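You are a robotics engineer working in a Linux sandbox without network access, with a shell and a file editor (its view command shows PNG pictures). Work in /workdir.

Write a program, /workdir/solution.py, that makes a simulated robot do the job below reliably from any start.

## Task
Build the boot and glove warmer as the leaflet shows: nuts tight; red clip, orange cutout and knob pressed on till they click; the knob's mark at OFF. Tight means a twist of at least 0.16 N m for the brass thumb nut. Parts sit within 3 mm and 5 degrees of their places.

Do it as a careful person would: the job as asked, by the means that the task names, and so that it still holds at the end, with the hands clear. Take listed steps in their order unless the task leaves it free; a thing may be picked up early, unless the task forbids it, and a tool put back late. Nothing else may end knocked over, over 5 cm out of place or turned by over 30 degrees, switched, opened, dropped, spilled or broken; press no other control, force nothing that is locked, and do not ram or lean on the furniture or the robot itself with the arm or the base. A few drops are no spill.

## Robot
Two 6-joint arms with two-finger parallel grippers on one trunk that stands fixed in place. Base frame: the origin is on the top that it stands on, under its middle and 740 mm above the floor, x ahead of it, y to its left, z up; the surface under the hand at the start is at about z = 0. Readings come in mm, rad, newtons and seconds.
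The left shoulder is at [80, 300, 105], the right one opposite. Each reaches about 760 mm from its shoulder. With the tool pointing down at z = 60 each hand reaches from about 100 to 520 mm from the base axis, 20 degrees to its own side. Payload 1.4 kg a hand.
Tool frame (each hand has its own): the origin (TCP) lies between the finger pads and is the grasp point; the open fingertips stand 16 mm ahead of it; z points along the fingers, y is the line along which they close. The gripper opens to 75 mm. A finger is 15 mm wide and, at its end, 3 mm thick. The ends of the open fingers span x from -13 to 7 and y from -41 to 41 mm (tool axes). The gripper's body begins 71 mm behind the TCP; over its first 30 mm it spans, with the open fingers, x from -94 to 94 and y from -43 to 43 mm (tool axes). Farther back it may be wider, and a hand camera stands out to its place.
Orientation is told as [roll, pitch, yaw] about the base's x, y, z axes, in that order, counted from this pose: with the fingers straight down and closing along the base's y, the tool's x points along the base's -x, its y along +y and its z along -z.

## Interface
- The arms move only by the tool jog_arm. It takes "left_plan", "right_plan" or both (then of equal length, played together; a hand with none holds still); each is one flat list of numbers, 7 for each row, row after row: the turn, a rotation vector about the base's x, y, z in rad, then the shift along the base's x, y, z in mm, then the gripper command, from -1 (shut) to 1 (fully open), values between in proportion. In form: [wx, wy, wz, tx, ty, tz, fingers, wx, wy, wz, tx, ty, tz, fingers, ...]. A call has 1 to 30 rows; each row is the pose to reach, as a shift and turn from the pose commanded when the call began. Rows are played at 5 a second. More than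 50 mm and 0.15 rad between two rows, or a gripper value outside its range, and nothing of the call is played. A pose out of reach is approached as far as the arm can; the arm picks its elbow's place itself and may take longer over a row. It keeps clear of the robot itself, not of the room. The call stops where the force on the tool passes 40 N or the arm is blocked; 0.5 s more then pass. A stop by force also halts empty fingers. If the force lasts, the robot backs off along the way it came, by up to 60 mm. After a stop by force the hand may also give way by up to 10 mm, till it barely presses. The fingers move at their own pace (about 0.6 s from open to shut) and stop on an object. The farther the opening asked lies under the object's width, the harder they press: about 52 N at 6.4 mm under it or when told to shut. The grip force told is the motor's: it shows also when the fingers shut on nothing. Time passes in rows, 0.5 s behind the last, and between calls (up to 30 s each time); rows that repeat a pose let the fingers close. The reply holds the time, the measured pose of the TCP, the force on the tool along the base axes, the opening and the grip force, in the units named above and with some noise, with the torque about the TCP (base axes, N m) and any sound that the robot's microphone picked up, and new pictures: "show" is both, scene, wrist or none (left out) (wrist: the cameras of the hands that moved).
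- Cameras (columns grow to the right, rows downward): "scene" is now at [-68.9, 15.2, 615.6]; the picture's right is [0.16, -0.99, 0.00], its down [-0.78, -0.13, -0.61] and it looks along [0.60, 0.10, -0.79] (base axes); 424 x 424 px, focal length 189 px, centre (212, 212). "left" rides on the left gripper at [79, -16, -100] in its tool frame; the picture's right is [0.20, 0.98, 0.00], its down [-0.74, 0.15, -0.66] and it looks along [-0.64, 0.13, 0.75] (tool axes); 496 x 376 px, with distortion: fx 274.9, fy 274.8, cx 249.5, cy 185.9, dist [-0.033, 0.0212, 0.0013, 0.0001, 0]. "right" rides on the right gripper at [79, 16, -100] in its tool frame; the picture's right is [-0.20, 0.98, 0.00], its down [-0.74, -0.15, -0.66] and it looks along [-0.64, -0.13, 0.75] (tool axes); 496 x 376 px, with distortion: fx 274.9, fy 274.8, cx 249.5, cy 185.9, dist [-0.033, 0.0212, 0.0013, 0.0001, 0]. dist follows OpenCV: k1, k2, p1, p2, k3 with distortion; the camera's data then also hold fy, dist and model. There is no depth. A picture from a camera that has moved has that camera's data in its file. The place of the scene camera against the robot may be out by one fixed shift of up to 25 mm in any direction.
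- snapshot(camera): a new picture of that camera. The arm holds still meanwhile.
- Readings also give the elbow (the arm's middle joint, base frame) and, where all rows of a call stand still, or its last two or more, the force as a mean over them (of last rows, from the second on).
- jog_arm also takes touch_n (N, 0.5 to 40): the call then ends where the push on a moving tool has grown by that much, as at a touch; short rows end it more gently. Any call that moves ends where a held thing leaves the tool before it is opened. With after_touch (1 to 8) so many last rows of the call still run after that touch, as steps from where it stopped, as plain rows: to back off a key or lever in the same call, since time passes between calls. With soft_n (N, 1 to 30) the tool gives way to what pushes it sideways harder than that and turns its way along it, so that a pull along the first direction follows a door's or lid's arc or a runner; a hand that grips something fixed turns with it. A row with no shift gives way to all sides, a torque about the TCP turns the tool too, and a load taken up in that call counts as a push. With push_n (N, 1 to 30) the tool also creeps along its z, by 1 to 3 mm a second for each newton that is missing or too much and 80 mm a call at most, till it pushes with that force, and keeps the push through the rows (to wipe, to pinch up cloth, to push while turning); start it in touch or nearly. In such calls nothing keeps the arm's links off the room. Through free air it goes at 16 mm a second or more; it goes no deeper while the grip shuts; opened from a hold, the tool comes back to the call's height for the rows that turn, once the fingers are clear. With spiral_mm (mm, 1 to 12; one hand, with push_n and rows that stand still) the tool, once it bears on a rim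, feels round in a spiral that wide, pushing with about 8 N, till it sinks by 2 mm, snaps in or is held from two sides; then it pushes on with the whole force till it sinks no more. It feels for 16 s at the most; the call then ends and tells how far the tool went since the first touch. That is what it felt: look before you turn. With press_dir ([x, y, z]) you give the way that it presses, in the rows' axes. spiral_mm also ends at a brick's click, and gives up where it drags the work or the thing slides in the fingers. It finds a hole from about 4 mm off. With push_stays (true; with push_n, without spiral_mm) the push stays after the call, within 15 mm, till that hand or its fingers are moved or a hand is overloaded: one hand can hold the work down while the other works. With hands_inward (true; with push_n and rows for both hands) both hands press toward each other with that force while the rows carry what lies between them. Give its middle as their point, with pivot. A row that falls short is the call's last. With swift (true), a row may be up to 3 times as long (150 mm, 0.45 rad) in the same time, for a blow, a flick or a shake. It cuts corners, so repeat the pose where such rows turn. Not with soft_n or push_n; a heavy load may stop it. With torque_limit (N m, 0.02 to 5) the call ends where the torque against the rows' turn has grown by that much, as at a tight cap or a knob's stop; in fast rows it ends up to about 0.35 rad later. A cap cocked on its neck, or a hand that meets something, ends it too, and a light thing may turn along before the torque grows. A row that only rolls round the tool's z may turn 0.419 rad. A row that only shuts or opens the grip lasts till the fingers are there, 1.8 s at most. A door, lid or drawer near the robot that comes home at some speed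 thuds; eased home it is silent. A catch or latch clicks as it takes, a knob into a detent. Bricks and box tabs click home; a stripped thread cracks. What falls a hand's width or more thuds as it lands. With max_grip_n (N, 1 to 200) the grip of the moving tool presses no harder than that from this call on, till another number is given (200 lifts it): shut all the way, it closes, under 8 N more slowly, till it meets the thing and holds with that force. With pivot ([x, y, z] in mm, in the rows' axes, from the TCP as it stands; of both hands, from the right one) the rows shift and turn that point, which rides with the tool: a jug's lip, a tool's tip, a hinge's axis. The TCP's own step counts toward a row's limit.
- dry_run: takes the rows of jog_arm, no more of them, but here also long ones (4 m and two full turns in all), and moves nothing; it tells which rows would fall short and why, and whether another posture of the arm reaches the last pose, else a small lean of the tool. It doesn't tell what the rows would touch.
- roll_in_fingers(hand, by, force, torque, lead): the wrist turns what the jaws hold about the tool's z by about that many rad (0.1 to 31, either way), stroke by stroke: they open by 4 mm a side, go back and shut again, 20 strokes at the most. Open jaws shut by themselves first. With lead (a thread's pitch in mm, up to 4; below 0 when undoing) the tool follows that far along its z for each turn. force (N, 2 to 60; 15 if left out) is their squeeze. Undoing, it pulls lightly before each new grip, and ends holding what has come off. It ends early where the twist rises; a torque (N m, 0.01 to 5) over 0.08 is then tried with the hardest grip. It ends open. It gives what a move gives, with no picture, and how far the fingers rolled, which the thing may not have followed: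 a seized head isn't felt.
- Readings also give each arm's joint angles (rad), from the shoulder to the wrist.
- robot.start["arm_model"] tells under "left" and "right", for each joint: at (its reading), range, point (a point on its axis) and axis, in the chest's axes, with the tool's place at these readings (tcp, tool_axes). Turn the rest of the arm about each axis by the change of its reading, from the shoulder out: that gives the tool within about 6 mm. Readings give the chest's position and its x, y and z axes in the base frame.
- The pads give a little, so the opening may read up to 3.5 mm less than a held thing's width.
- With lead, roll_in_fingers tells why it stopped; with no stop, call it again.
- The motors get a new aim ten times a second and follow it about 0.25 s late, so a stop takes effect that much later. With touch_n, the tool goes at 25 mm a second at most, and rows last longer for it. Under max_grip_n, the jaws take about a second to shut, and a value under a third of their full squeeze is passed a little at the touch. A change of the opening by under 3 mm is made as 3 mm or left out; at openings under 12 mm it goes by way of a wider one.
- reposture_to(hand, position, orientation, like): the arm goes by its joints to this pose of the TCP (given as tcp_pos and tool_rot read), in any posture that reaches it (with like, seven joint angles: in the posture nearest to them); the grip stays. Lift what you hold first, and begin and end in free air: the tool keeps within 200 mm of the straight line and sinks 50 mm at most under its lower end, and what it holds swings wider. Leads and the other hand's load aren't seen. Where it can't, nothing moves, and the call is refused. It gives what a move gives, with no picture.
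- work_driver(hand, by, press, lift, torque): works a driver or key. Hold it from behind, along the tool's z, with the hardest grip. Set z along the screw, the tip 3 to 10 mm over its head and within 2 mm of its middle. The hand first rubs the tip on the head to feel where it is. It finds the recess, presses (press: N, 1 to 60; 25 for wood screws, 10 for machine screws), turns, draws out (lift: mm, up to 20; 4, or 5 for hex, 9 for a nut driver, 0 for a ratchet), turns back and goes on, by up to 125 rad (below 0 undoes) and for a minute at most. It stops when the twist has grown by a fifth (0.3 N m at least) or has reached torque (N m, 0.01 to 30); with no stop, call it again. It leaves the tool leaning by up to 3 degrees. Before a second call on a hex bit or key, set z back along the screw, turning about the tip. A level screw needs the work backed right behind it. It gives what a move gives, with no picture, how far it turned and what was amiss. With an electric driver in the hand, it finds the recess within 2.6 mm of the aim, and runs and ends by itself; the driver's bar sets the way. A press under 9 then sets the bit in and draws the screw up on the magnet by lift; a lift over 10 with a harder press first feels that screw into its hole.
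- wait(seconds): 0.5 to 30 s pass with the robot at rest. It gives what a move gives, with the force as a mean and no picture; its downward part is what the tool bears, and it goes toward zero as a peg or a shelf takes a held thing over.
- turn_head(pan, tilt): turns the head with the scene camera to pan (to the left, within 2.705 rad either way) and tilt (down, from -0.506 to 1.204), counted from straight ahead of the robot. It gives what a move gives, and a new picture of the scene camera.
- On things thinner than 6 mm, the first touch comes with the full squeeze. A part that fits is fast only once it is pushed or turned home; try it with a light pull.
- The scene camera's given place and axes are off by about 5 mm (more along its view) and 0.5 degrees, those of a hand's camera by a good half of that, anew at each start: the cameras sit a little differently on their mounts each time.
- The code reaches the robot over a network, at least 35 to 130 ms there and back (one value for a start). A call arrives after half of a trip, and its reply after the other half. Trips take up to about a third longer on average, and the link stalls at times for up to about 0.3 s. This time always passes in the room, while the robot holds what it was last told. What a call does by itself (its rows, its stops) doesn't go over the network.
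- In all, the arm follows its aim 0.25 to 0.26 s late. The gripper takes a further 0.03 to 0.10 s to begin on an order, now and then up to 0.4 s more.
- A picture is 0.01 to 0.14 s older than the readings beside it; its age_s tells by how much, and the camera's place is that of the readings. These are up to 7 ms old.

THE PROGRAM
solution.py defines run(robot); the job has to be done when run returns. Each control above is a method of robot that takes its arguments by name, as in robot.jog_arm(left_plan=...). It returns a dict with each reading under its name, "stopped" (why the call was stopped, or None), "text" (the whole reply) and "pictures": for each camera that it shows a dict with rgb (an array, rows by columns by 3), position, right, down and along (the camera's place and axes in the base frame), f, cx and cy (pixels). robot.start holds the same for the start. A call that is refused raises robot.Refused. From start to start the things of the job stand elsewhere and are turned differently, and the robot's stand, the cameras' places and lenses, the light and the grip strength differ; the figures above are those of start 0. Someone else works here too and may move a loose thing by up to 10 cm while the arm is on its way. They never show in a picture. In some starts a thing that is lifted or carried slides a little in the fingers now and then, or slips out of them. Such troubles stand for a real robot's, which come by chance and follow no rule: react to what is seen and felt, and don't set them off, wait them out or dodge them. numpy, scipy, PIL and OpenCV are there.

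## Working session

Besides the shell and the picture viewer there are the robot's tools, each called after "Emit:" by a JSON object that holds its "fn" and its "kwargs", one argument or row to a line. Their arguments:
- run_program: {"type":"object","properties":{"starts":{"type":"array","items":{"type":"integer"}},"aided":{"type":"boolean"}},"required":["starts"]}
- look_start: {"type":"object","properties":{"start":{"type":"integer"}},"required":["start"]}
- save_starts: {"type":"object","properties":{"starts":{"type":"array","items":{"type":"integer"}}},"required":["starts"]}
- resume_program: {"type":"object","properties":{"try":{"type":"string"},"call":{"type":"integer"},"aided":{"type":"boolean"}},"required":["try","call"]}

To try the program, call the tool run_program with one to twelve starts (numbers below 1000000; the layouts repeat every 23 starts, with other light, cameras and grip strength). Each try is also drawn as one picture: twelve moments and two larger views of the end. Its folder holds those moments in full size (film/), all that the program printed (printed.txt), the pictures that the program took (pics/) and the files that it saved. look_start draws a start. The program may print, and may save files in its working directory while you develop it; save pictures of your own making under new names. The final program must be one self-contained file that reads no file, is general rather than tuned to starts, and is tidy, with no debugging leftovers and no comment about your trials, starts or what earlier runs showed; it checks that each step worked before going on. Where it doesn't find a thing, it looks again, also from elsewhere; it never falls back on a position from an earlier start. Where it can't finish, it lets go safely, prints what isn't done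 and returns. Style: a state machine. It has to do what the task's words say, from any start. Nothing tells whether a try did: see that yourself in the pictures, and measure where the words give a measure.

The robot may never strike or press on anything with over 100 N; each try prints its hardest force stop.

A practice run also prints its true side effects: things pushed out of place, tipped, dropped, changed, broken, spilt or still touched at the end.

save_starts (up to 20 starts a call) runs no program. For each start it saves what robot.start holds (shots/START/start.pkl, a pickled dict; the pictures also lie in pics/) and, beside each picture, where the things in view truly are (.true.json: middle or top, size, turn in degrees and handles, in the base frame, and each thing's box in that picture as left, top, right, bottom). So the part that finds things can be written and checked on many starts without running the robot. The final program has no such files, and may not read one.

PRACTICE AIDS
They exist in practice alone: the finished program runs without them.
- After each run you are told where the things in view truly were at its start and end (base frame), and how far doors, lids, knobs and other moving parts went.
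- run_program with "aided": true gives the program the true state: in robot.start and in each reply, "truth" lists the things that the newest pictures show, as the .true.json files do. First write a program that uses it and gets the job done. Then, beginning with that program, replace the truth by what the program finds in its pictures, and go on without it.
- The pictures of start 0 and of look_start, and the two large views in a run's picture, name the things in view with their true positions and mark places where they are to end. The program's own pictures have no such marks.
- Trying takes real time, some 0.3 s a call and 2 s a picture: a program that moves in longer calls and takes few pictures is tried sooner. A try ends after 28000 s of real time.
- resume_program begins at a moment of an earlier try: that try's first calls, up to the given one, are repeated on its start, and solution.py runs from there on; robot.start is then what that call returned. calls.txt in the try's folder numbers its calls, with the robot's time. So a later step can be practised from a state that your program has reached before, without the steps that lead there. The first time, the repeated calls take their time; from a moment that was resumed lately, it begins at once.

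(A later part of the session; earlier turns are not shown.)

```bash
cd /workdir && cat src/f_bench.py src/g_plan.py
```

```text
# ---------------------------------------------------------------- the arms and the room they have

STIFFNESS = np.array([80, 80, 80, 10, 10, 10]) * 1000.0


class Arm:
    """An arm's readings, what it was last told, the postures it has refused, and its geometry in the board's frame."""

    def __init__(self, hand, reading):
        self.hand, self.cal, self.q = hand, None, None
        self.drift, self.bias = np.zeros(6), np.zeros(6)
        self.read(reading)
        self.aim, self.adrift, self.asked, self.barred = self.q, True, WIDEST, []
        self.part, self.hold, self.width, self.belief = None, None, 0.0, None
        picture = reading["pictures"][hand]
        self.mount = inv(forward(hand, self.q)) @ camera_of(picture)
        self.lens = View(picture, HERE, tool=inv(self.mount), opening=WIDEST)

    def read(self, reading):
        tool = Rotation.from_euler("xyz", reading[f"{self.hand}_tool_rot"]).as_matrix() @ DOWN
        q = inverse(self.hand, pose(reading[f"{self.hand}_tcp_pos"], tool))
        if self.q is not None:
            self.drift = np.clip(self.drift + (q - self.q) / 0.004, -1, 1)
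        self.q, self.opening = q, reading[f"{self.hand}_gripper_width"]
        self.force, self.moment = (np.array(reading[f"{self.hand}_{name}"], float) for name in ("force", "moment"))

    @property
    def tool(self):
        return self.cal.tool(self.hand, self.q, self.drift)

    @property
    def root(self):
        return carry(self.cal.footing(self.hand), [base_of(self.hand)])[0]

    @property
    def emptied(self):
        """Whether the part that the hand should hold is gone."""
        return self.part is not None and self.opening < self.width - 7

    @property
    def load(self):
        """The balls of the held part, in the tool's frame."""
        return None if self.part is None else riding(self.part.kind, self.hold)

    def tool_at(self, q):
        return self.cal.tool(self.hand, q)

    def joints(self, tool):
        """The readings at which the tool truly has these poses."""
        q = inverse(self.hand, inv(self.cal.footing(self.hand)) @ tool)
        return q - self.cal.bend(self.hand, q)

    def balls(self, q, opening, load=None):
        centres, radii = arm_balls(self.hand, q + self.cal.bend(self.hand, q), opening, load)
        return carry(self.cal.footing(self.hand), centres), radii

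    def room(self, q, things, cap, opening=None):
        """How far the arm, with what it holds, keeps from things at these joint angles, up to cap."""
        return clearance(*self.balls(q, opening or self.opening, self.load), things, cap)

    def giving(self, q, force, point):
        """What to add to the joints' aim so that a point on the tool pushes with this force."""
        back = inv(self.cal.footing(self.hand))
        rates = jacobian(self.hand, q + self.cal.bend(self.hand, q), carry(back, [point])[0])
        return (axes(back) @ force) @ rates[..., 3:, :] / STIFFNESS


def riding(kind, hold):
    """A part's balls in the frame in which it has the pose hold."""
    return np.c_[carry(hold, kind.solid.balls[:, :3]), kind.solid.balls[:, 3]]


def leeway(q):
    """How far joint angles are from the nearest end of a joint's range."""
    return np.minimum(q - JOINT_MIN, JOINT_MAX - q).min(-1)


def clearance(centres, radii, things, cap=30.0):
    """For each set of balls, its least distance from the table and the (solid, pose) pairs, up to cap."""
    least = np.minimum((centres[..., 2] - radii).min(-1), cap)
    lo, hi = (centres - radii[:, None]).min(1) - cap, (centres + radii[:, None]).max(1) + cap
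    for solid, T in things:
        corners = carry(T, solid.corners)
        near = np.flatnonzero((lo < corners.max(0)).all(1) & (hi > corners.min(0)).all(1) & (least > 0))
        if len(near):
            local = carry(inv(T), centres[near])
            reach = radii + least[near, None]
            sets, balls = np.nonzero(np.maximum(solid.lo - local, local - solid.hi).max(-1) < reach)
            if len(sets):
                np.minimum.at(least, near[sets], solid.distance(local[sets, balls]) - radii[balls])
    return least


@dataclass(eq=False)
class Part:
    """A part that has been found: its pose, and its step once it is fitted."""
    kind: Kind
    T: np.ndarray
    step: Step = None

    @property
    def middle(self):
        return self.kind.middle_of(self.T)


ROOM = Solid(Box((TABLE[1, 0] + 10, 900), (-1200, 1200), (0, 900)), Box((-900, 900), (720, 1200), (0, 900)),
             Box((-900, 900), (-760, -1200), (0, 900)))


class Bench:
    """What stands on the table, as far as it is known. Unseen is a box in which anything may stand, or None."""

    def __init__(self, cal, arms):
        self.cal, self.arms = cal, arms
        self.case, self.leaflet, self.parts, self.unseen = HERE, LEAFLET_PLACE, [], Solid(Box(*TABLE.T, (0, 160)))

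    @property
    def fitted(self):
        return [part for part in self.parts if part.step]

    @property
    def loose(self):
        return [part for part in self.parts if not part.step and part not in [arm.part for arm in self.arms]]

    @property
    def missing(self):
        return KIT - Counter(part.kind for part in self.parts)

    def seat(self, step):
        return self.case @ step.seat

    def carrier(self, step):
        """The fitted part that takes a step's part; None where the case itself does."""
        return min((part for part in self.fitted if part.kind is step.onto),
                   key=lambda part: norm(at(part.step.seat) - at(step.seat)), default=None)

    def move_case(self, T):
        """Notes that the case, and all that is fitted to it, has slid on the board."""
        T = pose(at(T) * [1, 1, 0], about(Z, heading(axes(T) @ X)))
        for part in self.fitted:
            part.T = T @ inv(self.case) @ part.T
        self.case = T

    def ground(self):
        return Ground([(BOARD, HERE), (CASE, self.case)] + [(part.kind.solid, part.T) for part in self.fitted])

    def standing(self, without=()):
        """The fixtures and the parts that no hand holds, as (solid, pose) pairs."""
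        return [(CASE, self.case), (BOARD, HERE), (PEGS, HERE), (LEAFLET, self.leaflet)] + [
            (part.kind.solid, part.T) for part in self.fitted + self.loose if part not in without]

    def obstacles(self, arm=None, without=()):
        """All that is known to be in a hand's way; for a given arm also the other arm."""
        things = self.standing(without) + [(TRUNK, self.cal.base()), (ROOM, HERE)]
        for other in self.arms if arm else ():
            if other is not arm:
                things.append((Solid(Balls(*other.balls(other.q, other.opening, other.load))), HERE))
        return things


# ---------------------------------------------------------------- routes through free air

JOINT_REACH = np.array([350, 380, 380, 230, 180, 110])


class Router:
    """Finds short ways in joint space that keep an arm, and what it holds, clear of things."""
    MARGIN = 16.0

    def __init__(self, arm, things, rng):
        self.arm, self.things, self.rng = arm, things, rng

    def room(self, q):
        return self.arm.room(q, self.things, self.MARGIN + 2)

    def route(self, start, goal):
        """The waypoints after start, or None. Near a tight start or goal the margin is eased."""
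        ends = np.array([start, goal])
        tight = np.minimum(self.room(ends) - 0.5, self.MARGIN)

        def free(q):
            away = norm((q[:, None] - ends) * JOINT_REACH)
            return self.room(q) >= np.minimum((tight + 0.15 * np.maximum(away - 15, 0)).min(1), self.MARGIN)

        def linked(a, b):
            count = int(norm((b - a) * JOINT_REACH) / 12) + 2
            q = np.linspace(a, b, count)
            return free(q[count // 4::max(1, count // 4)]).all() and free(q).all()

        if linked(start, goal):
            return [goal]
        for count, spread in ((70, 0.6), (160, 1.0), (300, 1.6)):
            shares = np.clip(self.rng.uniform(-0.4, 1.4, (4 * count, 1)), 0, 1)
            noise = self.rng.normal(0, [0.2, 0.4, 0.4, 0.4, 0.2, 0.3], (4 * count, 6)) - [0, 0.2, 0.1, 0.1, 0, 0]
            nodes = start + shares * (goal - start) + noise * spread * self.rng.uniform(0.15, 1, shares.shape)
            nodes = nodes[leeway(nodes) > 0.02]
            nodes = np.vstack([ends, nodes[free(nodes)][:count]])
            lengths = norm((nodes[:, None] - nodes) * JOINT_REACH) + 30
            known = set()
            for _ in range(4 * count):
                before = dijkstra(lengths, indices=1, return_predecessors=True)[1]
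                if before[0] < 0:
                    break
                path = [0]
                while path[-1] != 1:
                    path.append(before[path[-1]])
                for a, b in zip(path, path[1:]):
                    if (a, b) not in known and not linked(nodes[a], nodes[b]):
                        lengths[a, b] = lengths[b, a] = 0
                        break
                    known.add((a, b))
                else:
                    return list(nodes[path[1:]])
        return None


# ---------------------------------------------------------------- choosing grasps and where to change them

BACK = 40.0
LIFT = 30.0
BARE = Ground([(BOARD, HERE)])


def backed(tool, distance):
    return tool @ pose((0, 0, -distance))


@dataclass(eq=False)
class Spot:
    """A pose for a part: where it lies, where it may be set down to be taken anew, or its seat."""
    T: np.ndarray
    step: Step = None
    toll: float = 0.0

    @property
    def lift(self):
        return self.step.depth + 20 if self.step else LIFT

    @property
    def back(self):
        return 0.75 * BACK if self.step else BACK

    def opening(self, width, spare):
        return min(WIDEST, width + (7 if self.step else spare))


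@dataclass
class Plan:
    """The next transfer of a part: the tool's pose on the part, and the part's poses at its start and end."""
    cost: float
    part: Part
    arm: Arm
    grasp: np.ndarray
    width: float
    spare: float
    source: Spot
    target: Spot

    @property
    def half_done(self):
        """Whether the part is in the seat that it is meant for already."""
        miss = gap(self.part.kind.likest(self.target.T, self.part.T), self.part.T)
        step = self.target.step
        return step is not None and norm(miss[:3]) < rad(7) and norm(miss[3:5]) < 4 and miss[5] < step.depth - 2


class Planner:
    """Finds the cheapest chain of transfers that takes a part to its seat."""
    TRANSFER = 2.5

    def __init__(self, bench, part, setbacks=0, least=0.8, spare=13, without=()):
        """Least is the room that the hand needs, and spare how much wider than the part it opens.

        After setbacks chance has a say, so that other grasps come up.
        """
        self.bench, self.part, self.kind, self.least, self.spare = bench, part, part.kind, least, spare
        self.grasps, self.widths, self.prices = self.kind.grasps
        self.prices = self.prices + np.random.default_rng(setbacks).random(len(self.prices)) * min(setbacks // 2, 3)
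        self.things = bench.obstacles(without=[part, *without])
        self.holder = next((arm for arm in bench.arms if arm.part is part), None)
        if self.holder:
            self.grasps = np.concatenate([[self.kind.alike @ inv(self.holder.hold)], self.grasps])
            self.widths, self.prices = np.r_[self.holder.width, self.widths], np.r_[1.0, self.prices]
        self.spots, self.costs, self.checked, held = [], [], [], None
        if self.holder:
            held = np.full((2, *self.grasps.shape[:2]), np.inf, np.float32)
            held[bench.arms.index(self.holder), 0, 0] = 0
        self.add(Spot(part.T), held)

    def add(self, spot, costs=None):
        self.spots.append(spot)
        self.costs.append(np.array([self.reach(arm, spot) for arm in self.bench.arms]) if costs is None else costs)
        self.checked.append(np.full(self.costs[-1].shape, costs is not None))

    def reach(self, arm, spot):
        """What each grasp costs at a spot as far as the joints go."""
        tools = spot.T @ self.grasps
        costs = np.full(tools.shape[:2], np.inf, np.float32)
        usable = (tools[..., 2, 2] < 0.1) & (tools[..., 2, 3] + 79 * tools[..., 2, 0] - 100 * tools[..., 2, 2] > 25)
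        usable[usable] = leeway(inverse(arm.hand, inv(arm.cal.footing(arm.hand)) @ tools[usable])) > 0
        if usable.any():
            tools = tools[usable]
            q = arm.joints(np.array([tools, backed(tools, spot.back), shifted(tools, spot.lift * Z)]))
            room, slant = leeway(q).min(0), 1 + tools[:, 2, 2]
            cost = 1.5 * slant + 0.4 * np.abs(tools[:, 2, 1]) + 0.05 * np.abs(q[0, :, 4:]).sum(1)
            cost += (norm(at(tools)[:, :2] - arm.root[:2]) / 550) ** 4 + 0.3 * np.exp(-room / 0.06)
            for barred in arm.barred:
                cost += 6 * np.exp(-(norm((q - barred) * JOINT_REACH).min(0) / 100) ** 2)
            if spot.step:
                giving = arm.giving(q[0], -spot.step.push * Z, at(spot.T))
                room = np.minimum(room, leeway(q[0] + giving) + 0.03)
                cost += 1.5 * slant + 4 * norm(giving[:, 3:])
            costs[usable] = np.where(room > 0.035, cost, np.inf)
        return costs

    def check(self, k, side, partner):
        """Adds the cost of tight room to the most promising grasps of one arm at a spot."""
        spot, arm, costs = self.spots[k], self.bench.arms[side], self.costs[k][side]
        rank = np.where(self.checked[k][side], np.inf, costs + partner[:, None])
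        best = np.argsort(rank, None)[:min(120, np.isfinite(rank).sum())]
        families, copies = np.unravel_index(best, rank.shape)
        for width in np.unique(self.widths[families]):
            which = families[self.widths[families] == width], copies[self.widths[families] == width]
            tools = spot.T @ self.grasps[which]
            room, berth = np.full(len(tools), 12.0), np.zeros(len(tools))
            wide = spot.opening(width, self.spare)
            for opening, back, lift, spare in ((wide, 0, 0, 0), (width, 0, 0, 0), (wide, 0.3, 0, 0), (wide, 0.6, 0, 0),
                                               (wide, 1, 0, 2), (width, 0, 0.5, 0), (width, 0, 1, 2)):
                alive = room > self.least
                if alive.any():
                    q = arm.joints(shifted(backed(tools[alive], back * spot.back), lift * spot.lift * Z))
                    balls = arm.balls(q, opening)
                    room[alive] = np.minimum(room[alive], clearance(*balls, self.things, 12) - spare)
                    berth[alive] = np.minimum(berth[alive], clearance(*balls, [(BERTH, arm.cal.base())], 1))
            costs[which] += np.where(room > self.least, 1.5 * np.exp(-room / 3) - berth / 5, np.inf)
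            self.checked[k][side][which] = True

    def search(self, goals):
        """The first transfer of the cheapest chain from the first spot to one of the goals, or None."""
        def links(k):
            return (best + best[k] + self.prices).min((1, 2)) + self.TRANSFER + (tolls + tolls[k]) / 2

        best, tolls = np.array([costs.min(2) for costs in self.costs]), np.array([spot.toll for spot in self.spots])
        lengths = np.array([links(k) for k in range(len(best))])
        while True:
            total, after, _ = dijkstra(np.where(np.isfinite(lengths), lengths, 0), indices=goals, min_only=True,
                                       return_predecessors=True)
            if after[0] < 0:
                return None
            legs, k = [], 0
            while k not in goals:
                both = best[k] + best[after[k]] + self.prices
                legs.append((k, after[k], *np.unravel_index(both.argmin(), both.shape)))
                k = after[k]
            open_ends = [(k, other, side) for a, b, side, family in legs for k, other in ((a, b), (b, a))
                         if not self.checked[k][side, family, self.costs[k][side, family].argmin()]]
            if not open_ends:
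                break
            for k, other, side in open_ends:
                self.check(k, side, best[other, side] + self.prices)
                best[k] = self.costs[k].min(2)
                lengths[k] = lengths[:, k] = links(k)
        a, b, side, family = legs[0]
        ends = [Spot(self.spots[k].T @ self.kind.alike[self.costs[k][side, family].argmin()], self.spots[k].step)
                for k in (a, b)]
        return Plan(total[0], self.part, self.bench.arms[side], self.grasps[family, 0], self.widths[family], self.spare,
                    *ends)

    def free_places(self, count, away):
        """Flat, free places at least this far from the part: some that suit each arm and some that suit both."""
        radius = norm(self.kind.size[:2]) / 2 if self.kind.rests == (UPRIGHT,) else self.kind.size.max() / 2
        grid = np.array(list(itertools.product(range(-280, 281, 15), range(-525, 526, 15), [0.0])))
        ground = BARE.under(grid[:, None] + (radius + 8) * np.array([X, Y, -X, -Y, X + Y, -X - Y]))
        flat = (np.ptp(ground, axis=1) == 0) & on_table(grid + 100 * (X + Y)) & on_table(grid - 100 * (X + Y))
        grid = grid[flat & (norm((grid - self.part.middle)[:, :2]) >= away)]
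        grid[:, 2] = BARE.under(grid)
        others = [(solid, T) for solid, T in self.things if solid is not BOARD]
        room = np.min([solid.distance(carry(inv(T), grid + 12 * Z)) for solid, T in others], 0) - radius
        strain = np.array([np.abs(norm(grid[:, :2] - arm.root[:2]) - 270) / 150 for arm in self.bench.arms]) ** 2
        places = []
        for worth in (*strain, strain.max(0)):
            worth = np.where(room > 14, worth + 2 * np.exp(-room / 30) + norm(grid - self.part.middle) / 800, np.inf)
            for _ in range(count):
                if np.isfinite(worth.min(initial=np.inf)):
                    places.append(grid[worth.argmin()])
                    worth[norm(grid - places[-1]) < 60] = np.inf
        return places

    def add_stages(self, rests, count, away=0):
        for place, rest in itertools.product(self.free_places(count, away), rests):
            upright = abs(rest[2, 2]) > 0.9
            alike = len(self.kind.alike)
            yaws = [0] if upright and alike >= 24 else range(0, 180 if alike in (4, 48) else 360, 30)
            toll = (0 if upright else 1.5 if self.kind.round else 0.3) + norm(place - self.part.middle) / 1500
            for yaw in yaws:
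                self.add(Spot(BARE.laid(self.kind, about(Z, rad(yaw)) @ rest, place), toll=toll))

    def to_seat(self, step):
        """The next transfer on the way to a step's seat, or None."""
        self.add(Spot(self.bench.seat(step), step))
        plan = self.search([1])
        for rests, count, enough in (((UPRIGHT,), 2, 6), (self.kind.rests, 2, 16), (self.kind.rests[:2], 5, np.inf)):
            if plan is None or plan.cost > enough:
                self.add_stages(rests, count)
                plan = self.search([1])
        return plan

    def aside(self, away):
        """A transfer to a free place at least this far off, or None."""
        self.add_stages(self.kind.rests[:2], 3, away)
        return self.search(range(1, len(self.spots))) if len(self.spots) > 1 else None
```

```bash
cd /workdir && cat src/h_rig.py
```

```text
# ---------------------------------------------------------------- driving the robot

class Setback(Exception):
    """Something didn't go as planned; the state machine looks again and decides anew."""


class Stop(Setback):
    """The robot ended a move early."""


SHAKE = np.array([0.7, 1, -1, 1, 1, 1])
FRICTION = np.array([5, 10, 10, 10, 9, 9]) * 1e-3


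def shaking(amplitudes):
    """Offsets of the joints' aim that change sign from row to row and so break the joints' friction."""
    return np.outer(amplitudes * (-1) ** np.arange(len(amplitudes)), SHAKE)


class Rig:
    """The robot's calls, in joint angles and in the board's frame."""

    def __init__(self, robot):
        self.robot, self.rng = robot, np.random.default_rng(0)
        self.arms = [Arm(hand, robot.start) for hand in HANDS]
        self.cal = self.bench = None
        self.heard = ""

    def anchor(self, board):
        """Sets up the board's frame from its rough pose in the base frame."""
        self.cal = Calibration({arm.hand: arm.mount for arm in self.arms}, board)
        self.bench = Bench(self.cal, self.arms)
        for arm in self.arms:
            arm.cal = self.cal

    @property
    def clicked(self):
        return "snap" in self.heard or "click" in self.heard

    def take(self, reply):
        for arm in self.arms:
            arm.read(reply)
        self.heard += reply["text"]
        return reply

    def jog(self, arm, rows, **options):
        """Plays rows of joint angles, with more rows put in where two lie too far apart."""
        rows = list(np.clip(rows, JOINT_MIN - 0.03, JOINT_MAX + 0.03))
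        longest = np.array([0.148, 49.0]) * (3 if options.get("swift") else 1)
        while rows:
            steps = gap(forward(arm.hand, arm.aim), forward(arm.hand, np.array(rows[:30])))
            count = np.argmax(np.r_[norm(steps[:, :3]) > 2.6, True][1:]) + 1
            strides = norm(np.diff(steps[:count], axis=0, prepend=np.zeros((1, 6))).reshape(-1, 2, 3))
            if (strides > longest).any():
                k = (strides > longest).any(1).argmax()
                rows.insert(k, (rows[k] + (rows[k - 1] if k else arm.aim)) / 2)
                continue
            plan = np.c_[steps[:count], np.full(count, 2 * arm.asked / WIDEST - 1)]
            reply = self.take(self.robot.jog_arm(**{f"{arm.hand}_plan": plan.ravel().tolist()}, **options))
            trace(arm, np.array(rows[:count]), options)  #DEV
            arm.aim, rows = rows[count - 1], rows[count:]
            if reply["stopped"] or "out of reach" in reply["text"]:
                dbg('STOP', remarks(reply), arm.aim, arm.q)  #DEV
                if not reply["stopped"]:
                    arm.barred.append(arm.q)
                arm.aim, arm.adrift = arm.q, True
                raise Stop(f"the {arm.hand} arm was stopped: {reply['stopped'] or 'out of reach'}")

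    def resync(self, arm):
        """Makes the commanded pose known again, which a stop or a call of the robot's own leaves in doubt."""
        tool = forward(arm.hand, arm.aim)
        turned = Rotation.from_matrix(axes(tool) @ DOWN).as_euler("xyz")
        with suppress(self.robot.Refused):
            self.take(self.robot.reposture_to(hand=arm.hand, position=at(tool).tolist(), orientation=turned.tolist()))
            arm.adrift = False

    @staticmethod
    def paced(arm, path, pace):
        """Rows along a finely sampled path that start and end gently, about pace mm apart at the fastest."""
        steps = gap(forward(arm.hand, path[:-1]), forward(arm.hand, path[1:]))
        way = np.r_[0, np.cumsum(np.maximum(norm(steps[:, 3:]) / pace, norm(steps[:, :3]) / min(0.13, pace / 250)))]
        count = int(np.ceil(way[-1] + min(1.0, way[-1])))
        speeds = np.minimum(1, 0.5 + np.minimum(np.arange(count), np.arange(count)[::-1]))
        marks = way[-1] * np.cumsum(speeds) / max(speeds.sum(), 1e-9)
        return np.array([np.interp(marks, way, column) for column in path.T]).T if count else path[-1:]

    def travel(self, arm, goal, pace=42.0):
        """Goes through free air to these joint angles."""
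        if arm.adrift:
            self.resync(arm)
        things = self.bench.obstacles(arm)
        for shunned in (self.bench.unseen, HERE), (BERTH, self.cal.base()):
            if shunned[0] and arm.room(np.array([arm.aim, goal]), [shunned], 1).min() > 0:
                things.append(shunned)
        route = Router(arm, things, self.rng).route(arm.aim, goal)
        if route is None:
            raise Setback(f"no free way for the {arm.hand} arm")
        legs = zip([arm.aim] + route, route)
        self.jog(arm, np.vstack([self.paced(arm, np.linspace(a, b, 30), pace) for a, b in legs] + [goal]))

    def rise(self, arm):
        """Lifts a hand from its start, high above all that may stand on the table."""
        start = forward(arm.hand, arm.aim)
        outward = unit((at(start) - base_of(arm.hand)) * [1, 1, 0])
        first = np.r_[np.cross(outward, Z) * rad(20), 85 * Z - 10 * outward]
        second = np.r_[np.cross(outward, Z) * rad(30), (235 - at(start)[2]) * Z - 70 * outward]
        path = nudged(start, np.vstack([np.linspace(0 * first, first, 12), np.linspace(first, second, 12)]))
        self.resync(arm)
        self.jog(arm, self.paced(arm, inverse(arm.hand, path), 30))

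    def park(self, arm):
        rest = np.array([0.6 * SIDE[arm.hand], -0.6, 1.6, 1.4, 0, 0])
        if np.abs(arm.aim - rest).max() > 0.05:
            self.travel(arm, rest)

    def make_room(self, arm):
        """Parks the other arm."""
        self.park(self.arms[1 - self.arms.index(arm)])

    def grip(self, arm, opening, force=200):
        if abs(opening - arm.asked) > 1:
            arm.asked = opening
            self.jog(arm, arm.aim[None], max_grip_n=force)

    def glide(self, arm, *tools, pace=14.0):
        """Goes straight from one pose of the tool to the next, as far as the joints allow."""
        tools = [arm.tool_at(arm.q), *tools]
        path = arm.joints(np.concatenate([nudged(a, np.linspace(0, 1, 20)[:, None] * gap(a, b))
                                          for a, b in zip(tools, tools[1:])]))
        reached = np.r_[leeway(path) > min(0, leeway(path[0]) - 0.005), False].argmin()
        self.follow(arm, self.paced(arm, path[:max(2, reached)], pace))

    def trim(self, arm, tool):
        """Makes up for what the joints have fallen short of a pose of the tool."""
        for _ in range(2):
            if norm(at(tool) - at(arm.tool)) > 1.2:
                miss, lag = arm.joints(tool) - arm.joints(arm.tool), arm.aim - arm.q
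                turning = (miss * arm.drift < 0) & (np.abs(miss) > 0.002)
                lag = np.where(turning, arm.bias + 0.8 * FRICTION * np.sign(miss), lag)
                self.jog(arm, [arm.q + np.clip(miss + lag, -0.03, 0.03)] * 2)
            dbg('  trim', deg(gap(arm.tool, tool)))  #DEV

    def follow(self, arm, rows, extra=0.0, **options):
        """Plays rows, aiming ahead by what friction holds each joint back."""
        if arm.adrift:
            self.resync(arm)
        rows = np.vstack([rows, rows[-1]])
        before = np.vstack([[arm.q] * 3, rows])[:len(rows)]
        self.jog(arm, rows + FRICTION * np.tanh((rows - before) / 0.004) + arm.bias + extra, **options)

    def settle(self, arm, tool):
        """Shakes the arm to rest at a nearby pose of the tool."""
        goal = arm.joints(tool)
        self.jog(arm, goal + arm.bias + shaking(np.r_[np.linspace(0.03, 0.005, 12), 0]))
        arm.drift = np.zeros(6)
        arm.bias = np.clip(arm.bias + 0.3 * (goal - arm.q), -0.02, 0.02)

    def look(self, arm, learn=True):
        """Takes a picture with a hand's camera and learns from the fixtures in it. Gives the view, truly placed."""
        picture = self.robot.snapshot(camera=arm.hand)["pictures"][arm.hand]
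        tool = arm.tool
        view = View(picture, tool @ self.cal.mount(arm.hand), arm.hand, arm.q, arm.drift, tool, arm.opening)
        others = [(part.kind.solid, tool @ arm.hold if part is arm.part else part.T) for part in self.bench.parts]
        view.sighting = fit = self.cal.sight(view, [(CASE, self.bench.case), (BOARD, HERE)], others)
        if fit.support > 0.5 and fit.count > (200 if self.cal.slack(view) > 4 else 40):
            if learn:
                self.cal.learn(view, fit)
            view.camera = fit.T if fit.count > 200 else self.cal.camera(arm.hand, arm.q, arm.drift)
        keep(view, self)  #DEV
        return view


# ---------------------------------------------------------------- choosing where to look from

def viewpoints(arm, rng, count):
    """Random joint angles at which the hand is well over the table and its camera looks down."""
    q = rng.uniform([-1.7, -0.9, 0.6, -0.6, -0.7, -1.95], [1.7, 1.0, 2.4, 1.48, 0.7, 1.95], (4 * count, 6))
    tool = forward(arm.hand, q)
    q = q[(tool[:, 2, 3] > 90) & (tool[:, 2, 3] < 380) & (tool[:, 2, 2] < -0.45)][:count]
    ahead = at(forward(arm.hand, q)) - base_of(arm.hand)
    return q[(ahead[:, 0] > 20) & (norm(ahead[:, :2]) > 130)]


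def sight_quality(arm, q, points, blockers=()):
    """How well each point shows from each set of joint angles, from 0 to 1."""
    cameras = arm.cal.camera(arm.hand, q)
    local = carry(inv(cameras), points)
    pixels = arm.lens.project(local)
    spots = np.clip(pixels, 0, arm.lens.size - 1).astype(int) // 2
    seen = arm.lens.framed(pixels, 12) & arm.lens.open_to_view[spots[..., 1], spots[..., 0]]
    sight = at(cameras)[:, None] - points + 1e-7
    for solid, T in blockers:
        rays, starts = sight[seen] @ axes(T), np.broadcast_to(carry(inv(T), points), sight.shape)[seen]
        seen[seen] = ~np.any([piece.entry(starts, rays, 1.0) < 1 for piece in solid.bulk], 0)
    distance = norm(sight)
    return seen * np.clip((750 - distance) / 400, 0, 1) * np.clip(sight[..., 2] / distance / 0.35 - 1, 0, 1)
```

```bash
cd /workdir && cat src/j_hands.py
```

```text
# ---------------------------------------------------------------- what the hands' cameras tell

class Missing(Setback):
    """A part isn't where it was expected."""

    def __init__(self, part):
        super().__init__(f"the {part.kind.name} isn't where it was")
        self.part = part


class Eyes:
    """Measures loose parts, held parts and seats in single pictures of a hand's camera."""

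    def __init__(self, rig):
        self.rig, self.bench = rig, rig.bench

    def locate(self, view, part):
        """Notes where a loose part is."""
        things = self.bench.standing([part]) + [(TRUNK, self.rig.cal.base())]
        T = Finder([view], things, self.bench.ground(), self.rig.rng).near(part.kind, part.T)
        if T is not None:
            part.T = T
        elif view.shows(carry(part.T, part.kind.solid.dots[0]), things).mean() > 0.3:
            raise Missing(part)

    def inspect(self, view, arm):
        """Notes how the held part sits in the fingers, where it may have slid or even turned."""
        def fitted(start, info):
            outward = np.kron(np.eye(2), axes(view.tool))
            return fit_edges([view], solid, start, outward @ info @ outward.T, things)

        kind = arm.part.kind
        if arm.emptied:
            raise Setback(f"the {kind.name} has slipped out")
        (hold, info), solid, things = arm.belief, [(kind.solid, HERE)], self.bench.standing()
        fit = fitted(view.tool @ hold, info)
        dbg('  hold', round(fit.even, 2), fit.count, deg(gap(hold, inv(view.tool) @ fit.T)))  #DEV
        across, to_pads = unit(np.cross(Y, at(inv(view.tool_in_camera)))), lever(-at(hold))
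        for most, spread, gain in ((0, 1, 0.1), (40, 4, 0.06 + 0.7 / np.sqrt(fit.count + 1))):
            turns = about(Y, rad(np.arange(-most, most + 1, 2.5)))
            slides = pose(np.outer(np.arange(-16, 16.1, 0.8), across), turns[:, None]).reshape(-1, 4, 4)
            doubt = to_pads.T @ certainty((1, spread, 1), (3, 1, 3)) @ to_pads
            starts = best_starts(view, solid, fit.T, view.tool @ slides @ hold, things)
            slid = max((fitted(start, doubt) for start in starts), key=lambda fit: fit.even, default=fit)
            if slid.even > max(fit.even + gain, 0.45):
                dbg('  slid', round(slid.even, 2), slid.count, deg(gap(hold, inv(view.tool) @ slid.T)))  #DEV
                fit, arm.belief = slid, (inv(view.tool) @ slid.T, doubt)
        arm.part.T = with_mark([view], kind, fit.T)
        arm.hold = inv(view.tool) @ arm.part.T
        arm.belief = arm.belief[0] @ inv(fit.T) @ arm.part.T, arm.belief[1]

    def case_in(self, view, near, others):
        """The pose in which a view shows the case, fitted best near a point. Follows the case if it has slid."""
        def fitted(start, turns, shifts):
            return fit_edges([view], group, start, to_near.T @ certainty(turns, shifts) @ to_near, others)

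        bench, to_near = self.bench, lever(near - at(self.bench.case))
        group = [(CASE, HERE)] + [(DECK.solid, part.step.seat) for part in bench.fitted if part.kind is DECK]
        others = [thing for thing in others if thing[0] not in (CASE, *dict(group))]
        fit = fitted(bench.case, 0.4, 1.5)
        for moves in (planar_moves(20, 2, np.arange(-8, 8.1, 1)), planar_moves(108, 4, np.arange(-12, 13, 2))):
            if fit.support < 0.55 and fit.count > 80:
                starts = best_starts(view, group, bench.case, nudged(bench.case, moves), others, 5)
                found = max((fitted(start, (0.4, 0.4, 2), (4, 4, 1.5)) for start in starts),
                            key=lambda fit: fit.support, default=fit)
                fit = found if found.support > max(fit.support + 0.1, 0.55) and found.count > 80 else fit
        slid = norm(gap(bench.case, fit.T)[2:5] * [100, 1, 1])
        dbg('  case', round(fit.support, 2), fit.count, deg(gap(bench.case, fit.T)), 'sight', round(view.sighting.support, 2), view.sighting.count)  #DEV
        if slid > 2 and fit.support > 0.55 and fit.count > 150:
            bench.move_case(fit.T)
        return fit.T

    def seat_in(self, view, step, part):
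        """The pose in which a view shows the seat of a step's part."""
        bench, riding = self.bench, [(part.kind.solid, part.T)]
        frame = self.case_in(view, at(bench.seat(step)), bench.standing([part]) + riding)
        under = bench.carrier(step)
        if under:
            info = certainty(0.1, (0.5, 0.5, 0.1)) if step.onto is DECK else certainty((1.5, 1.5, 0.1), 0.3)
            fit = fit_edges([view], [(under.kind.solid, HERE)], frame @ inv(bench.case) @ under.T, info,
                            bench.standing([part, under]) + riding)
            dbg('  under', round(fit.support, 2), fit.count, deg(gap(frame @ under.step.seat, fit.T)))  #DEV
            under.T = bench.case @ inv(frame) @ fit.T
            frame = fit.T @ inv(under.step.seat)
        return frame @ step.seat

    def seating(self, view, part, step):
        """How a part sits on its seat: the nudge from the seat to the part, and the share of its edges that show so."""
        seat, others = self.seat_in(view, step, part), self.bench.standing([part])
        solid, raised = [(part.kind.solid, HERE)], shifted(seat, np.outer(np.arange(-2, step.depth + 3, 0.5), Z))
        starts = [shifted(seat, (at(part.T) - at(seat)) * Z), *best_starts(view, solid, seat, raised, others, 2)]
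        fits = [fit_edges([view], solid, start, certainty((1.5, 1.5, 2), (0.4, 0.4, 2)), others) for start in starts]
        fit = max(fits, key=lambda fit: fit.even + 0.05 * (fit is fits[0]))
        T = with_mark([view], part.kind, fit.T)
        dbg('  seating', round(fit.support, 2), fit.count, deg(gap(seat, T)))  #DEV
        return gap(seat, T), fit.support


# ---------------------------------------------------------------- handling a part

def between_pads(kind, hold, grasp):
    """The pose that a part takes when the pads close on it."""
    if kind.round:
        rot = aligning(axes(hold) @ Z, unit(axes(hold) @ Z * [1, 0, 1]))
    else:
        rot = aligning(axes(hold) @ axes(grasp) @ Y, Y)
    return pose(rot @ at(hold) * [1, 0, 1], rot @ axes(hold))


def unlike(A, B, kind):
    """How much two poses of a part differ: mm at its middle, or degrees / 1.5."""
    return max(norm(kind.middle_of(A) - kind.middle_of(B)), np.degrees(norm(gap(A, B)[:3])) / 1.5)


class Hands:
    """Picks parts up, sets them down and fits them, checking by sight and feel."""

    def __init__(self, rig):
        self.rig, self.bench, self.eyes = rig, rig.bench, Eyes(rig)

    def approach(self, plan):
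        """Brings the hand behind its grasp and looks at the part from there."""
        rig, arm = self.rig, plan.arm
        opening = plan.source.opening(plan.width, plan.spare)
        rig.grip(arm, min(arm.asked, opening))
        rig.travel(arm, arm.joints(backed(plan.source.T @ plan.grasp, BACK)))
        rig.grip(arm, opening)
        plan.part.T = plan.source.T
        self.eyes.locate(rig.look(arm), plan.part)

    def grasp(self, plan):
        rig, arm, part = self.rig, plan.arm, plan.part
        tool = part.T @ plan.grasp
        rig.glide(arm, backed(tool, 0.7 * BACK), tool)
        rig.trim(arm, tool)
        rig.grip(arm, 0)
        dbg('  closed', arm.opening, plan.width, deg(gap(tool, arm.tool)))  #DEV
        if abs(arm.opening + 1.5 - plan.width) > 4:
            raise Setback(f"the grasp on the {part.kind.name} failed")
        arm.part, arm.width = part, plan.width
        arm.hold = between_pads(part.kind, inv(arm.tool) @ part.T, plan.grasp)
        to_pads = lever(-at(arm.hold))
        arm.belief = arm.hold, to_pads.T @ certainty((1, 2, 1), (1.0, 1.0, 0.8)) @ to_pads

    def lift(self, arm):
        self.rig.glide(arm, shifted(arm.tool, LIFT * Z))
        self.eyes.inspect(self.rig.look(arm), arm)

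    def bring(self, plan):
        """Carries the held part over its target."""
        arm = plan.arm
        goal = arm.joints(shifted(plan.target.T @ inv(arm.hold), plan.target.lift * Z))
        if leeway(goal) < 0:
            raise Setback(f"the {plan.part.kind.name} is held awkwardly")
        self.rig.travel(arm, goal, 32)

    def let_go(self, plan):
        rig, arm, part = self.rig, plan.arm, plan.part
        rig.jog(arm, arm.q[None])
        part.T, arm.part = arm.tool @ arm.hold, None
        rig.grip(arm, plan.target.opening(arm.width, plan.spare))
        rig.glide(arm, backed(arm.tool, plan.target.back))

    def set_down(self, plan):
        rig, arm, part = self.rig, plan.arm, plan.part
        self.eyes.inspect(rig.look(arm), arm)
        tool = shifted(plan.target.T @ inv(arm.hold), -2 * Z)
        rig.glide(arm, shifted(tool, 15 * Z), tool, pace=10)
        dbg('  down', deg(gap(arm.tool, tool)))  #DEV
        self.let_go(plan)
        part.T = BARE.laid(part.kind, axes(plan.target.T), part.middle)
        self.eyes.locate(rig.look(arm), part)

    def sighted_seat(self, plan, touching=False):
        """Looks at the held part and its seat. Gives the seat where the arm's readings have it.

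        A part that touches the seat's rim tells its height, which one picture leaves in doubt.
        """
        arm, step = plan.arm, plan.target.step
        view = self.rig.look(arm, learn=not touching)
        plan.part.T = view.tool @ arm.hold
        seat = step.kind.likest(self.eyes.seat_in(view, step, plan.part), plan.target.T)
        if touching:
            (hold, info), up = arm.belief, np.r_[0, 0, 0, axes(view.tool)[2]]
            info = info + np.outer(up, up) / 0.5 ** 2
            too_high = at(view.tool @ hold)[2] - at(seat)[2] - step.depth
            arm.belief = nudged(hold, np.linalg.solve(info, -up * too_high / 0.5 ** 2)), info
        self.eyes.inspect(view, arm)
        return arm.tool @ inv(view.tool) @ seat

    @staticmethod
    def bearing(arm, seat, height, force):
        """The joints' aim that holds the part this high over its seat and pushes it down with this force."""
        T = shifted(seat, height * Z)
        q = arm.joints(T @ inv(arm.hold))
        return q + arm.bias + arm.giving(q, -force * Z, at(T))

    @staticmethod
    def height(arm, seat):
        return at(arm.tool @ arm.hold)[2] - at(seat)[2]

    def lower(self, arm, seat, force):
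        """Lets the held part slide down as far as it goes under a light push."""
        for _ in range(12):
            before = self.height(arm, seat)
            rows = [self.bearing(arm, seat, max(before - drop, 0), force) for drop in (2, 4, 6, 8, 8, 8)]
            self.rig.jog(arm, rows + shaking(np.r_[np.full(5, 0.024), 0]))
            dbg('  lower', deg(gap(seat, arm.tool @ arm.hold)), arm.force)  #DEV
            if not 0.3 < self.height(arm, seat) < before - 1:
                break

    def seek(self, arm, seat, step):
        """Shakes the held part down onto its seat's rim. Tells whether it has gone in."""
        light = 8 if step.snug else 3
        heights, forces = [3, 2, 1, 0, -0.5] + 8 * [-1], 6 * [0] + [0.5, 1, 1.5, 2, 3, light, light]
        rows = [self.bearing(arm, seat, step.depth + height, force) for height, force in zip(heights, forces)]
        self.rig.jog(arm, rows + shaking(np.r_[np.full(12, 0.024), 0]))
        dbg('  seek', deg(gap(seat, arm.tool @ arm.hold)), arm.force)  #DEV
        if self.height(arm, seat) < step.depth - 2:
            self.lower(arm, seat, light - 1)
        return self.rig.clicked or self.height(arm, seat) < step.caught

    def enter(self, plan):
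        """Finds the way into the seat, in a spiral if need be. Gives the seat where the arm's readings have it."""
        def hover():
            return shifted(seat, aside + (step.depth + 4) * Z) @ inv(arm.hold)

        rig, arm, step = self.rig, plan.arm, plan.target.step
        seat, rig.heard = self.sighted_seat(plan), ""
        rig.glide(arm, shifted(seat, (step.depth + 5) * Z) @ inv(arm.hold))
        for attempt in range(14):
            aside = 0.45 * np.sqrt(max(0, attempt - 2)) * about(Z, 2.4 * attempt) @ X
            rig.settle(arm, hover())
            if attempt % 4 == 0:
                seat = self.sighted_seat(plan)
                if unlike(hover() @ arm.hold, arm.tool @ arm.hold, step.kind) > 2.5:
                    rig.settle(arm, hover())
            dbg('  hover', deg(gap(seat, arm.tool @ arm.hold)), aside)  #DEV
            if self.seek(arm, shifted(seat, aside), step):
                return seat
            if attempt < 2:
                seat = self.sighted_seat(plan, touching=True)
                dbg('  touching', deg(gap(seat, arm.tool @ arm.hold)))  #DEV
        raise Setback(f"the {step.kind.name} didn't find its seat")

    def press(self, arm, seat, step):
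        """Pushes the held part home, harder and harder, and eases off again."""
        rig, force = self.rig, 8 if step.snug else 4
        for _ in range(20):
            before = self.height(arm, seat)
            if rig.clicked or arm.emptied or (force > 20 and before < 1.2 and not step.clicks):
                break
            rows = np.linspace(arm.aim, self.bearing(arm, seat, max(0, before - 1), force), 3)[1:]
            try:
                rig.jog(arm, np.vstack([rows, rows[-1] + shaking(np.r_[np.full(3, 0.02), 0])]))
            except Stop:
                rig.resync(arm)
            dbg('  push', force, deg(gap(seat, arm.tool @ arm.hold)), arm.force, sounds(rig.heard))  #DEV
            force += 4 * (self.height(arm, seat) > before - 1.5)
            if force > step.push:
                break
        rows = np.linspace(arm.aim, self.bearing(arm, seat, max(0, self.height(arm, seat)), 0), 5)[1:]
        rig.jog(arm, rows + shaking(np.array([0, 0.02, 0.015, 0])))
        dbg('  eased', deg(gap(seat, arm.tool @ arm.hold)), arm.force)  #DEV

    def fit(self, plan, seat, wary):
        """Presses the held part into its seat, lets go and checks how it sits. Gives the nudge from its seat to it.

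        A click is proof enough; else both feel and sight must speak against the part, or, if wary, sight alone.
        """
        arm, part, step = plan.arm, plan.part, plan.target.step
        under = self.bench.carrier(step)
        if under:
            seat = self.bench.seat(under.step) @ inv(under.T) @ seat if under.step.snug else seat
        self.press(arm, seat, step)
        if step.clicks and not self.rig.clicked:
            raise Setback(f"the {part.kind.name} didn't click")
        felt = self.height(arm, seat)
        self.let_go(plan)
        miss, support = self.eyes.seating(self.rig.look(arm), part, step)
        unseen, high = support < 0.42, miss[5] > step.home
        doubted = felt > step.home - 0.5 and (unseen or high) or wary and (unseen or miss[5] > step.home + 2)
        if doubted and not step.clicks:
            raise Setback(f"the {part.kind.name} doesn't sit right")
        part.T, part.step = shifted(self.bench.seat(step), miss[5] * Z * (part.kind is NUT)), step
        return miss

    def withdraw(self, arm):
        """Gets a hand clear of what it is near. Gives the part that it has lost, if any."""
        rig, lost = self.rig, arm.part if arm.emptied else None
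        if arm.adrift:
            rig.resync(arm)
        if lost:
            lost.T, arm.part = arm.tool @ arm.hold, None
        if not arm.part and not arm.asked:
            rig.grip(arm, min(WIDEST, arm.opening + 10))
        if arm.room(arm.q[None], self.bench.obstacles(arm, [lost]), 12) < 12:
            rig.glide(arm, shifted(arm.tool, 45 * Z) if arm.part else backed(arm.tool, BACK))
        return lost


# ---------------------------------------------------------------- turning a fitted part

class Turning:
    """A grasp from straight above on the nut or the knob, with the arm that can turn it farthest."""
    OPENING, SQUEEZE, LEAD = 44.0, 15.0, 1.25

    def __init__(self, rig, part):
        self.rig, self.part, self.eyes = rig, part, Eyes(rig)
        angles, things, choices = rad(np.arange(-360, 361, 3.0)), rig.bench.obstacles(without=[part]), []
        for arm in rig.arms:
            q = arm.joints(np.array([self.tool(angles), backed(self.tool(angles), 28)]))
            free = leeway(q).min(0) > 0.08
            free[free] = arm.room(q[0, free], things, 5, self.OPENING) > 1.5
            for first, last in np.flatnonzero(np.diff(np.r_[0, free, 0])).reshape(-1, 2):
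                worth = angles[last - 1] - angles[first] - norm(arm.root - part.middle) / 200
                choices.append((worth, arm, angles[first], angles[last - 1]))
        if not choices:
            raise Setback(f"no hand can turn the {part.kind.name}")
        _, self.arm, self.low, self.high = max(choices, key=lambda choice: choice[0])
        self.middle = (self.low + self.high) / 2

    def tool(self, angle):
        return pose(at(self.part.T) + 21 * Z, about(Z, angle) @ DOWN)

    def sight(self):
        """Looks at the part. Gives the nudge from its seat to where it is."""
        arm, part = self.arm, self.part
        view = self.rig.look(arm, learn=False)
        miss, support = self.eyes.seating(view, part, part.step)
        if support < 0.35:
            raise Missing(part)
        part.T = shifted(self.rig.bench.seat(part.step), miss[5] * Z)
        return miss

    def reach(self, angle):
        """Brings the open fingers round the part."""
        self.rig.grip(self.arm, self.OPENING)
        self.rig.travel(self.arm, self.arm.joints(backed(self.tool(angle), 28)))
        self.sight()
        self.rig.glide(self.arm, self.tool(angle))

    def stroke(self, angle, lead=0.0):
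        """Grips the part and turns it by an angle, unless it stops before. Tells whether it went all the way."""
        rig, arm = self.rig, self.arm
        rig.grip(arm, 0, self.SQUEEZE)
        if abs(arm.opening + 1.5 - self.part.kind.size[0]) > 4:
            raise Setback(f"the grasp on the {self.part.kind.name} failed")
        axis, turns = pose(at(self.part.T)), np.linspace(0, angle, int(abs(angle) / 0.12) + 2)[1:]
        path = axis @ pose(np.outer(turns * lead / (2 * np.pi), Z), about(Z, turns)) @ inv(axis) @ arm.tool_at(arm.q)
        try:
            for q in np.array_split(arm.joints(path), len(path) // 20 + 1):
                rig.follow(arm, q, arm.giving(np.vstack([q, q[-1]]), -3 * Z, at(axis)), torque_limit=0.2)
        except Stop:
            rig.resync(arm)
            return False
        return True

    def bears(self, twist):
        """Twists the gripped nut with the wrist's own springiness. Tells whether it comes to stand under that."""
        rig, arm = self.rig, self.arm
        rig.jog(arm, arm.aim[None], max_grip_n=200)
        for _ in range(5):
            before = arm.q
            aim = before + arm.giving(before, -3 * Z, at(self.part.T)) - np.eye(6)[5] * 1000 * twist / STIFFNESS[5]
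            if leeway(aim) < 0:
                break
            rig.jog(arm, [aim] * 3)
            dbg('  twist', (arm.q - before) * 1000, arm.moment, sounds(rig.heard[-1500:]))  #DEV
            if before[5] - arm.q[5] < 0.004:
                return True
        return False

    def swing_back(self):
        self.rig.grip(self.arm, self.OPENING)
        angle = self.middle + wrap(heading(axes(self.arm.tool) @ DOWN @ X) - self.middle)
        angles = np.linspace(angle, self.high, int(abs(self.high - angle) / 0.27) + 2)[1:]
        self.rig.follow(self.arm, self.arm.joints(self.tool(angles)), swift=True)

    def leave(self):
        self.rig.jog(self.arm, self.arm.q[None])
        self.rig.grip(self.arm, self.OPENING)
        self.rig.glide(self.arm, backed(self.arm.tool, 30))

    def tighten(self):
        """Runs the nut down its stud, stroke by stroke, and twists it tight."""
        self.reach(self.high)
        for _ in range(int(60 / (self.high - self.low + 0.1)) + 1):
            ran = self.stroke(self.low + 0.05 - self.high, self.LEAD)
            if at(self.part.T)[2] < DECK_TOP + (0.3 if ran else 2.5) and self.bears(0.45):
                self.leave()
                self.sight()
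                return
            self.swing_back()
            self.sight()
        raise Setback("the nut doesn't come tight")

    def zero(self):
        """Turns the knob till its mark is at OFF. Tells whether it has got there."""
        for _ in range(5):
            self.reach(self.middle)
            off = self.sight()[2]
            self.stroke(np.clip(-off - 0.02 * np.sign(off), self.low - self.middle, self.high - self.middle))
            self.leave()
            if abs(self.sight()[2]) < rad(2.5):
                return True
        return False
```

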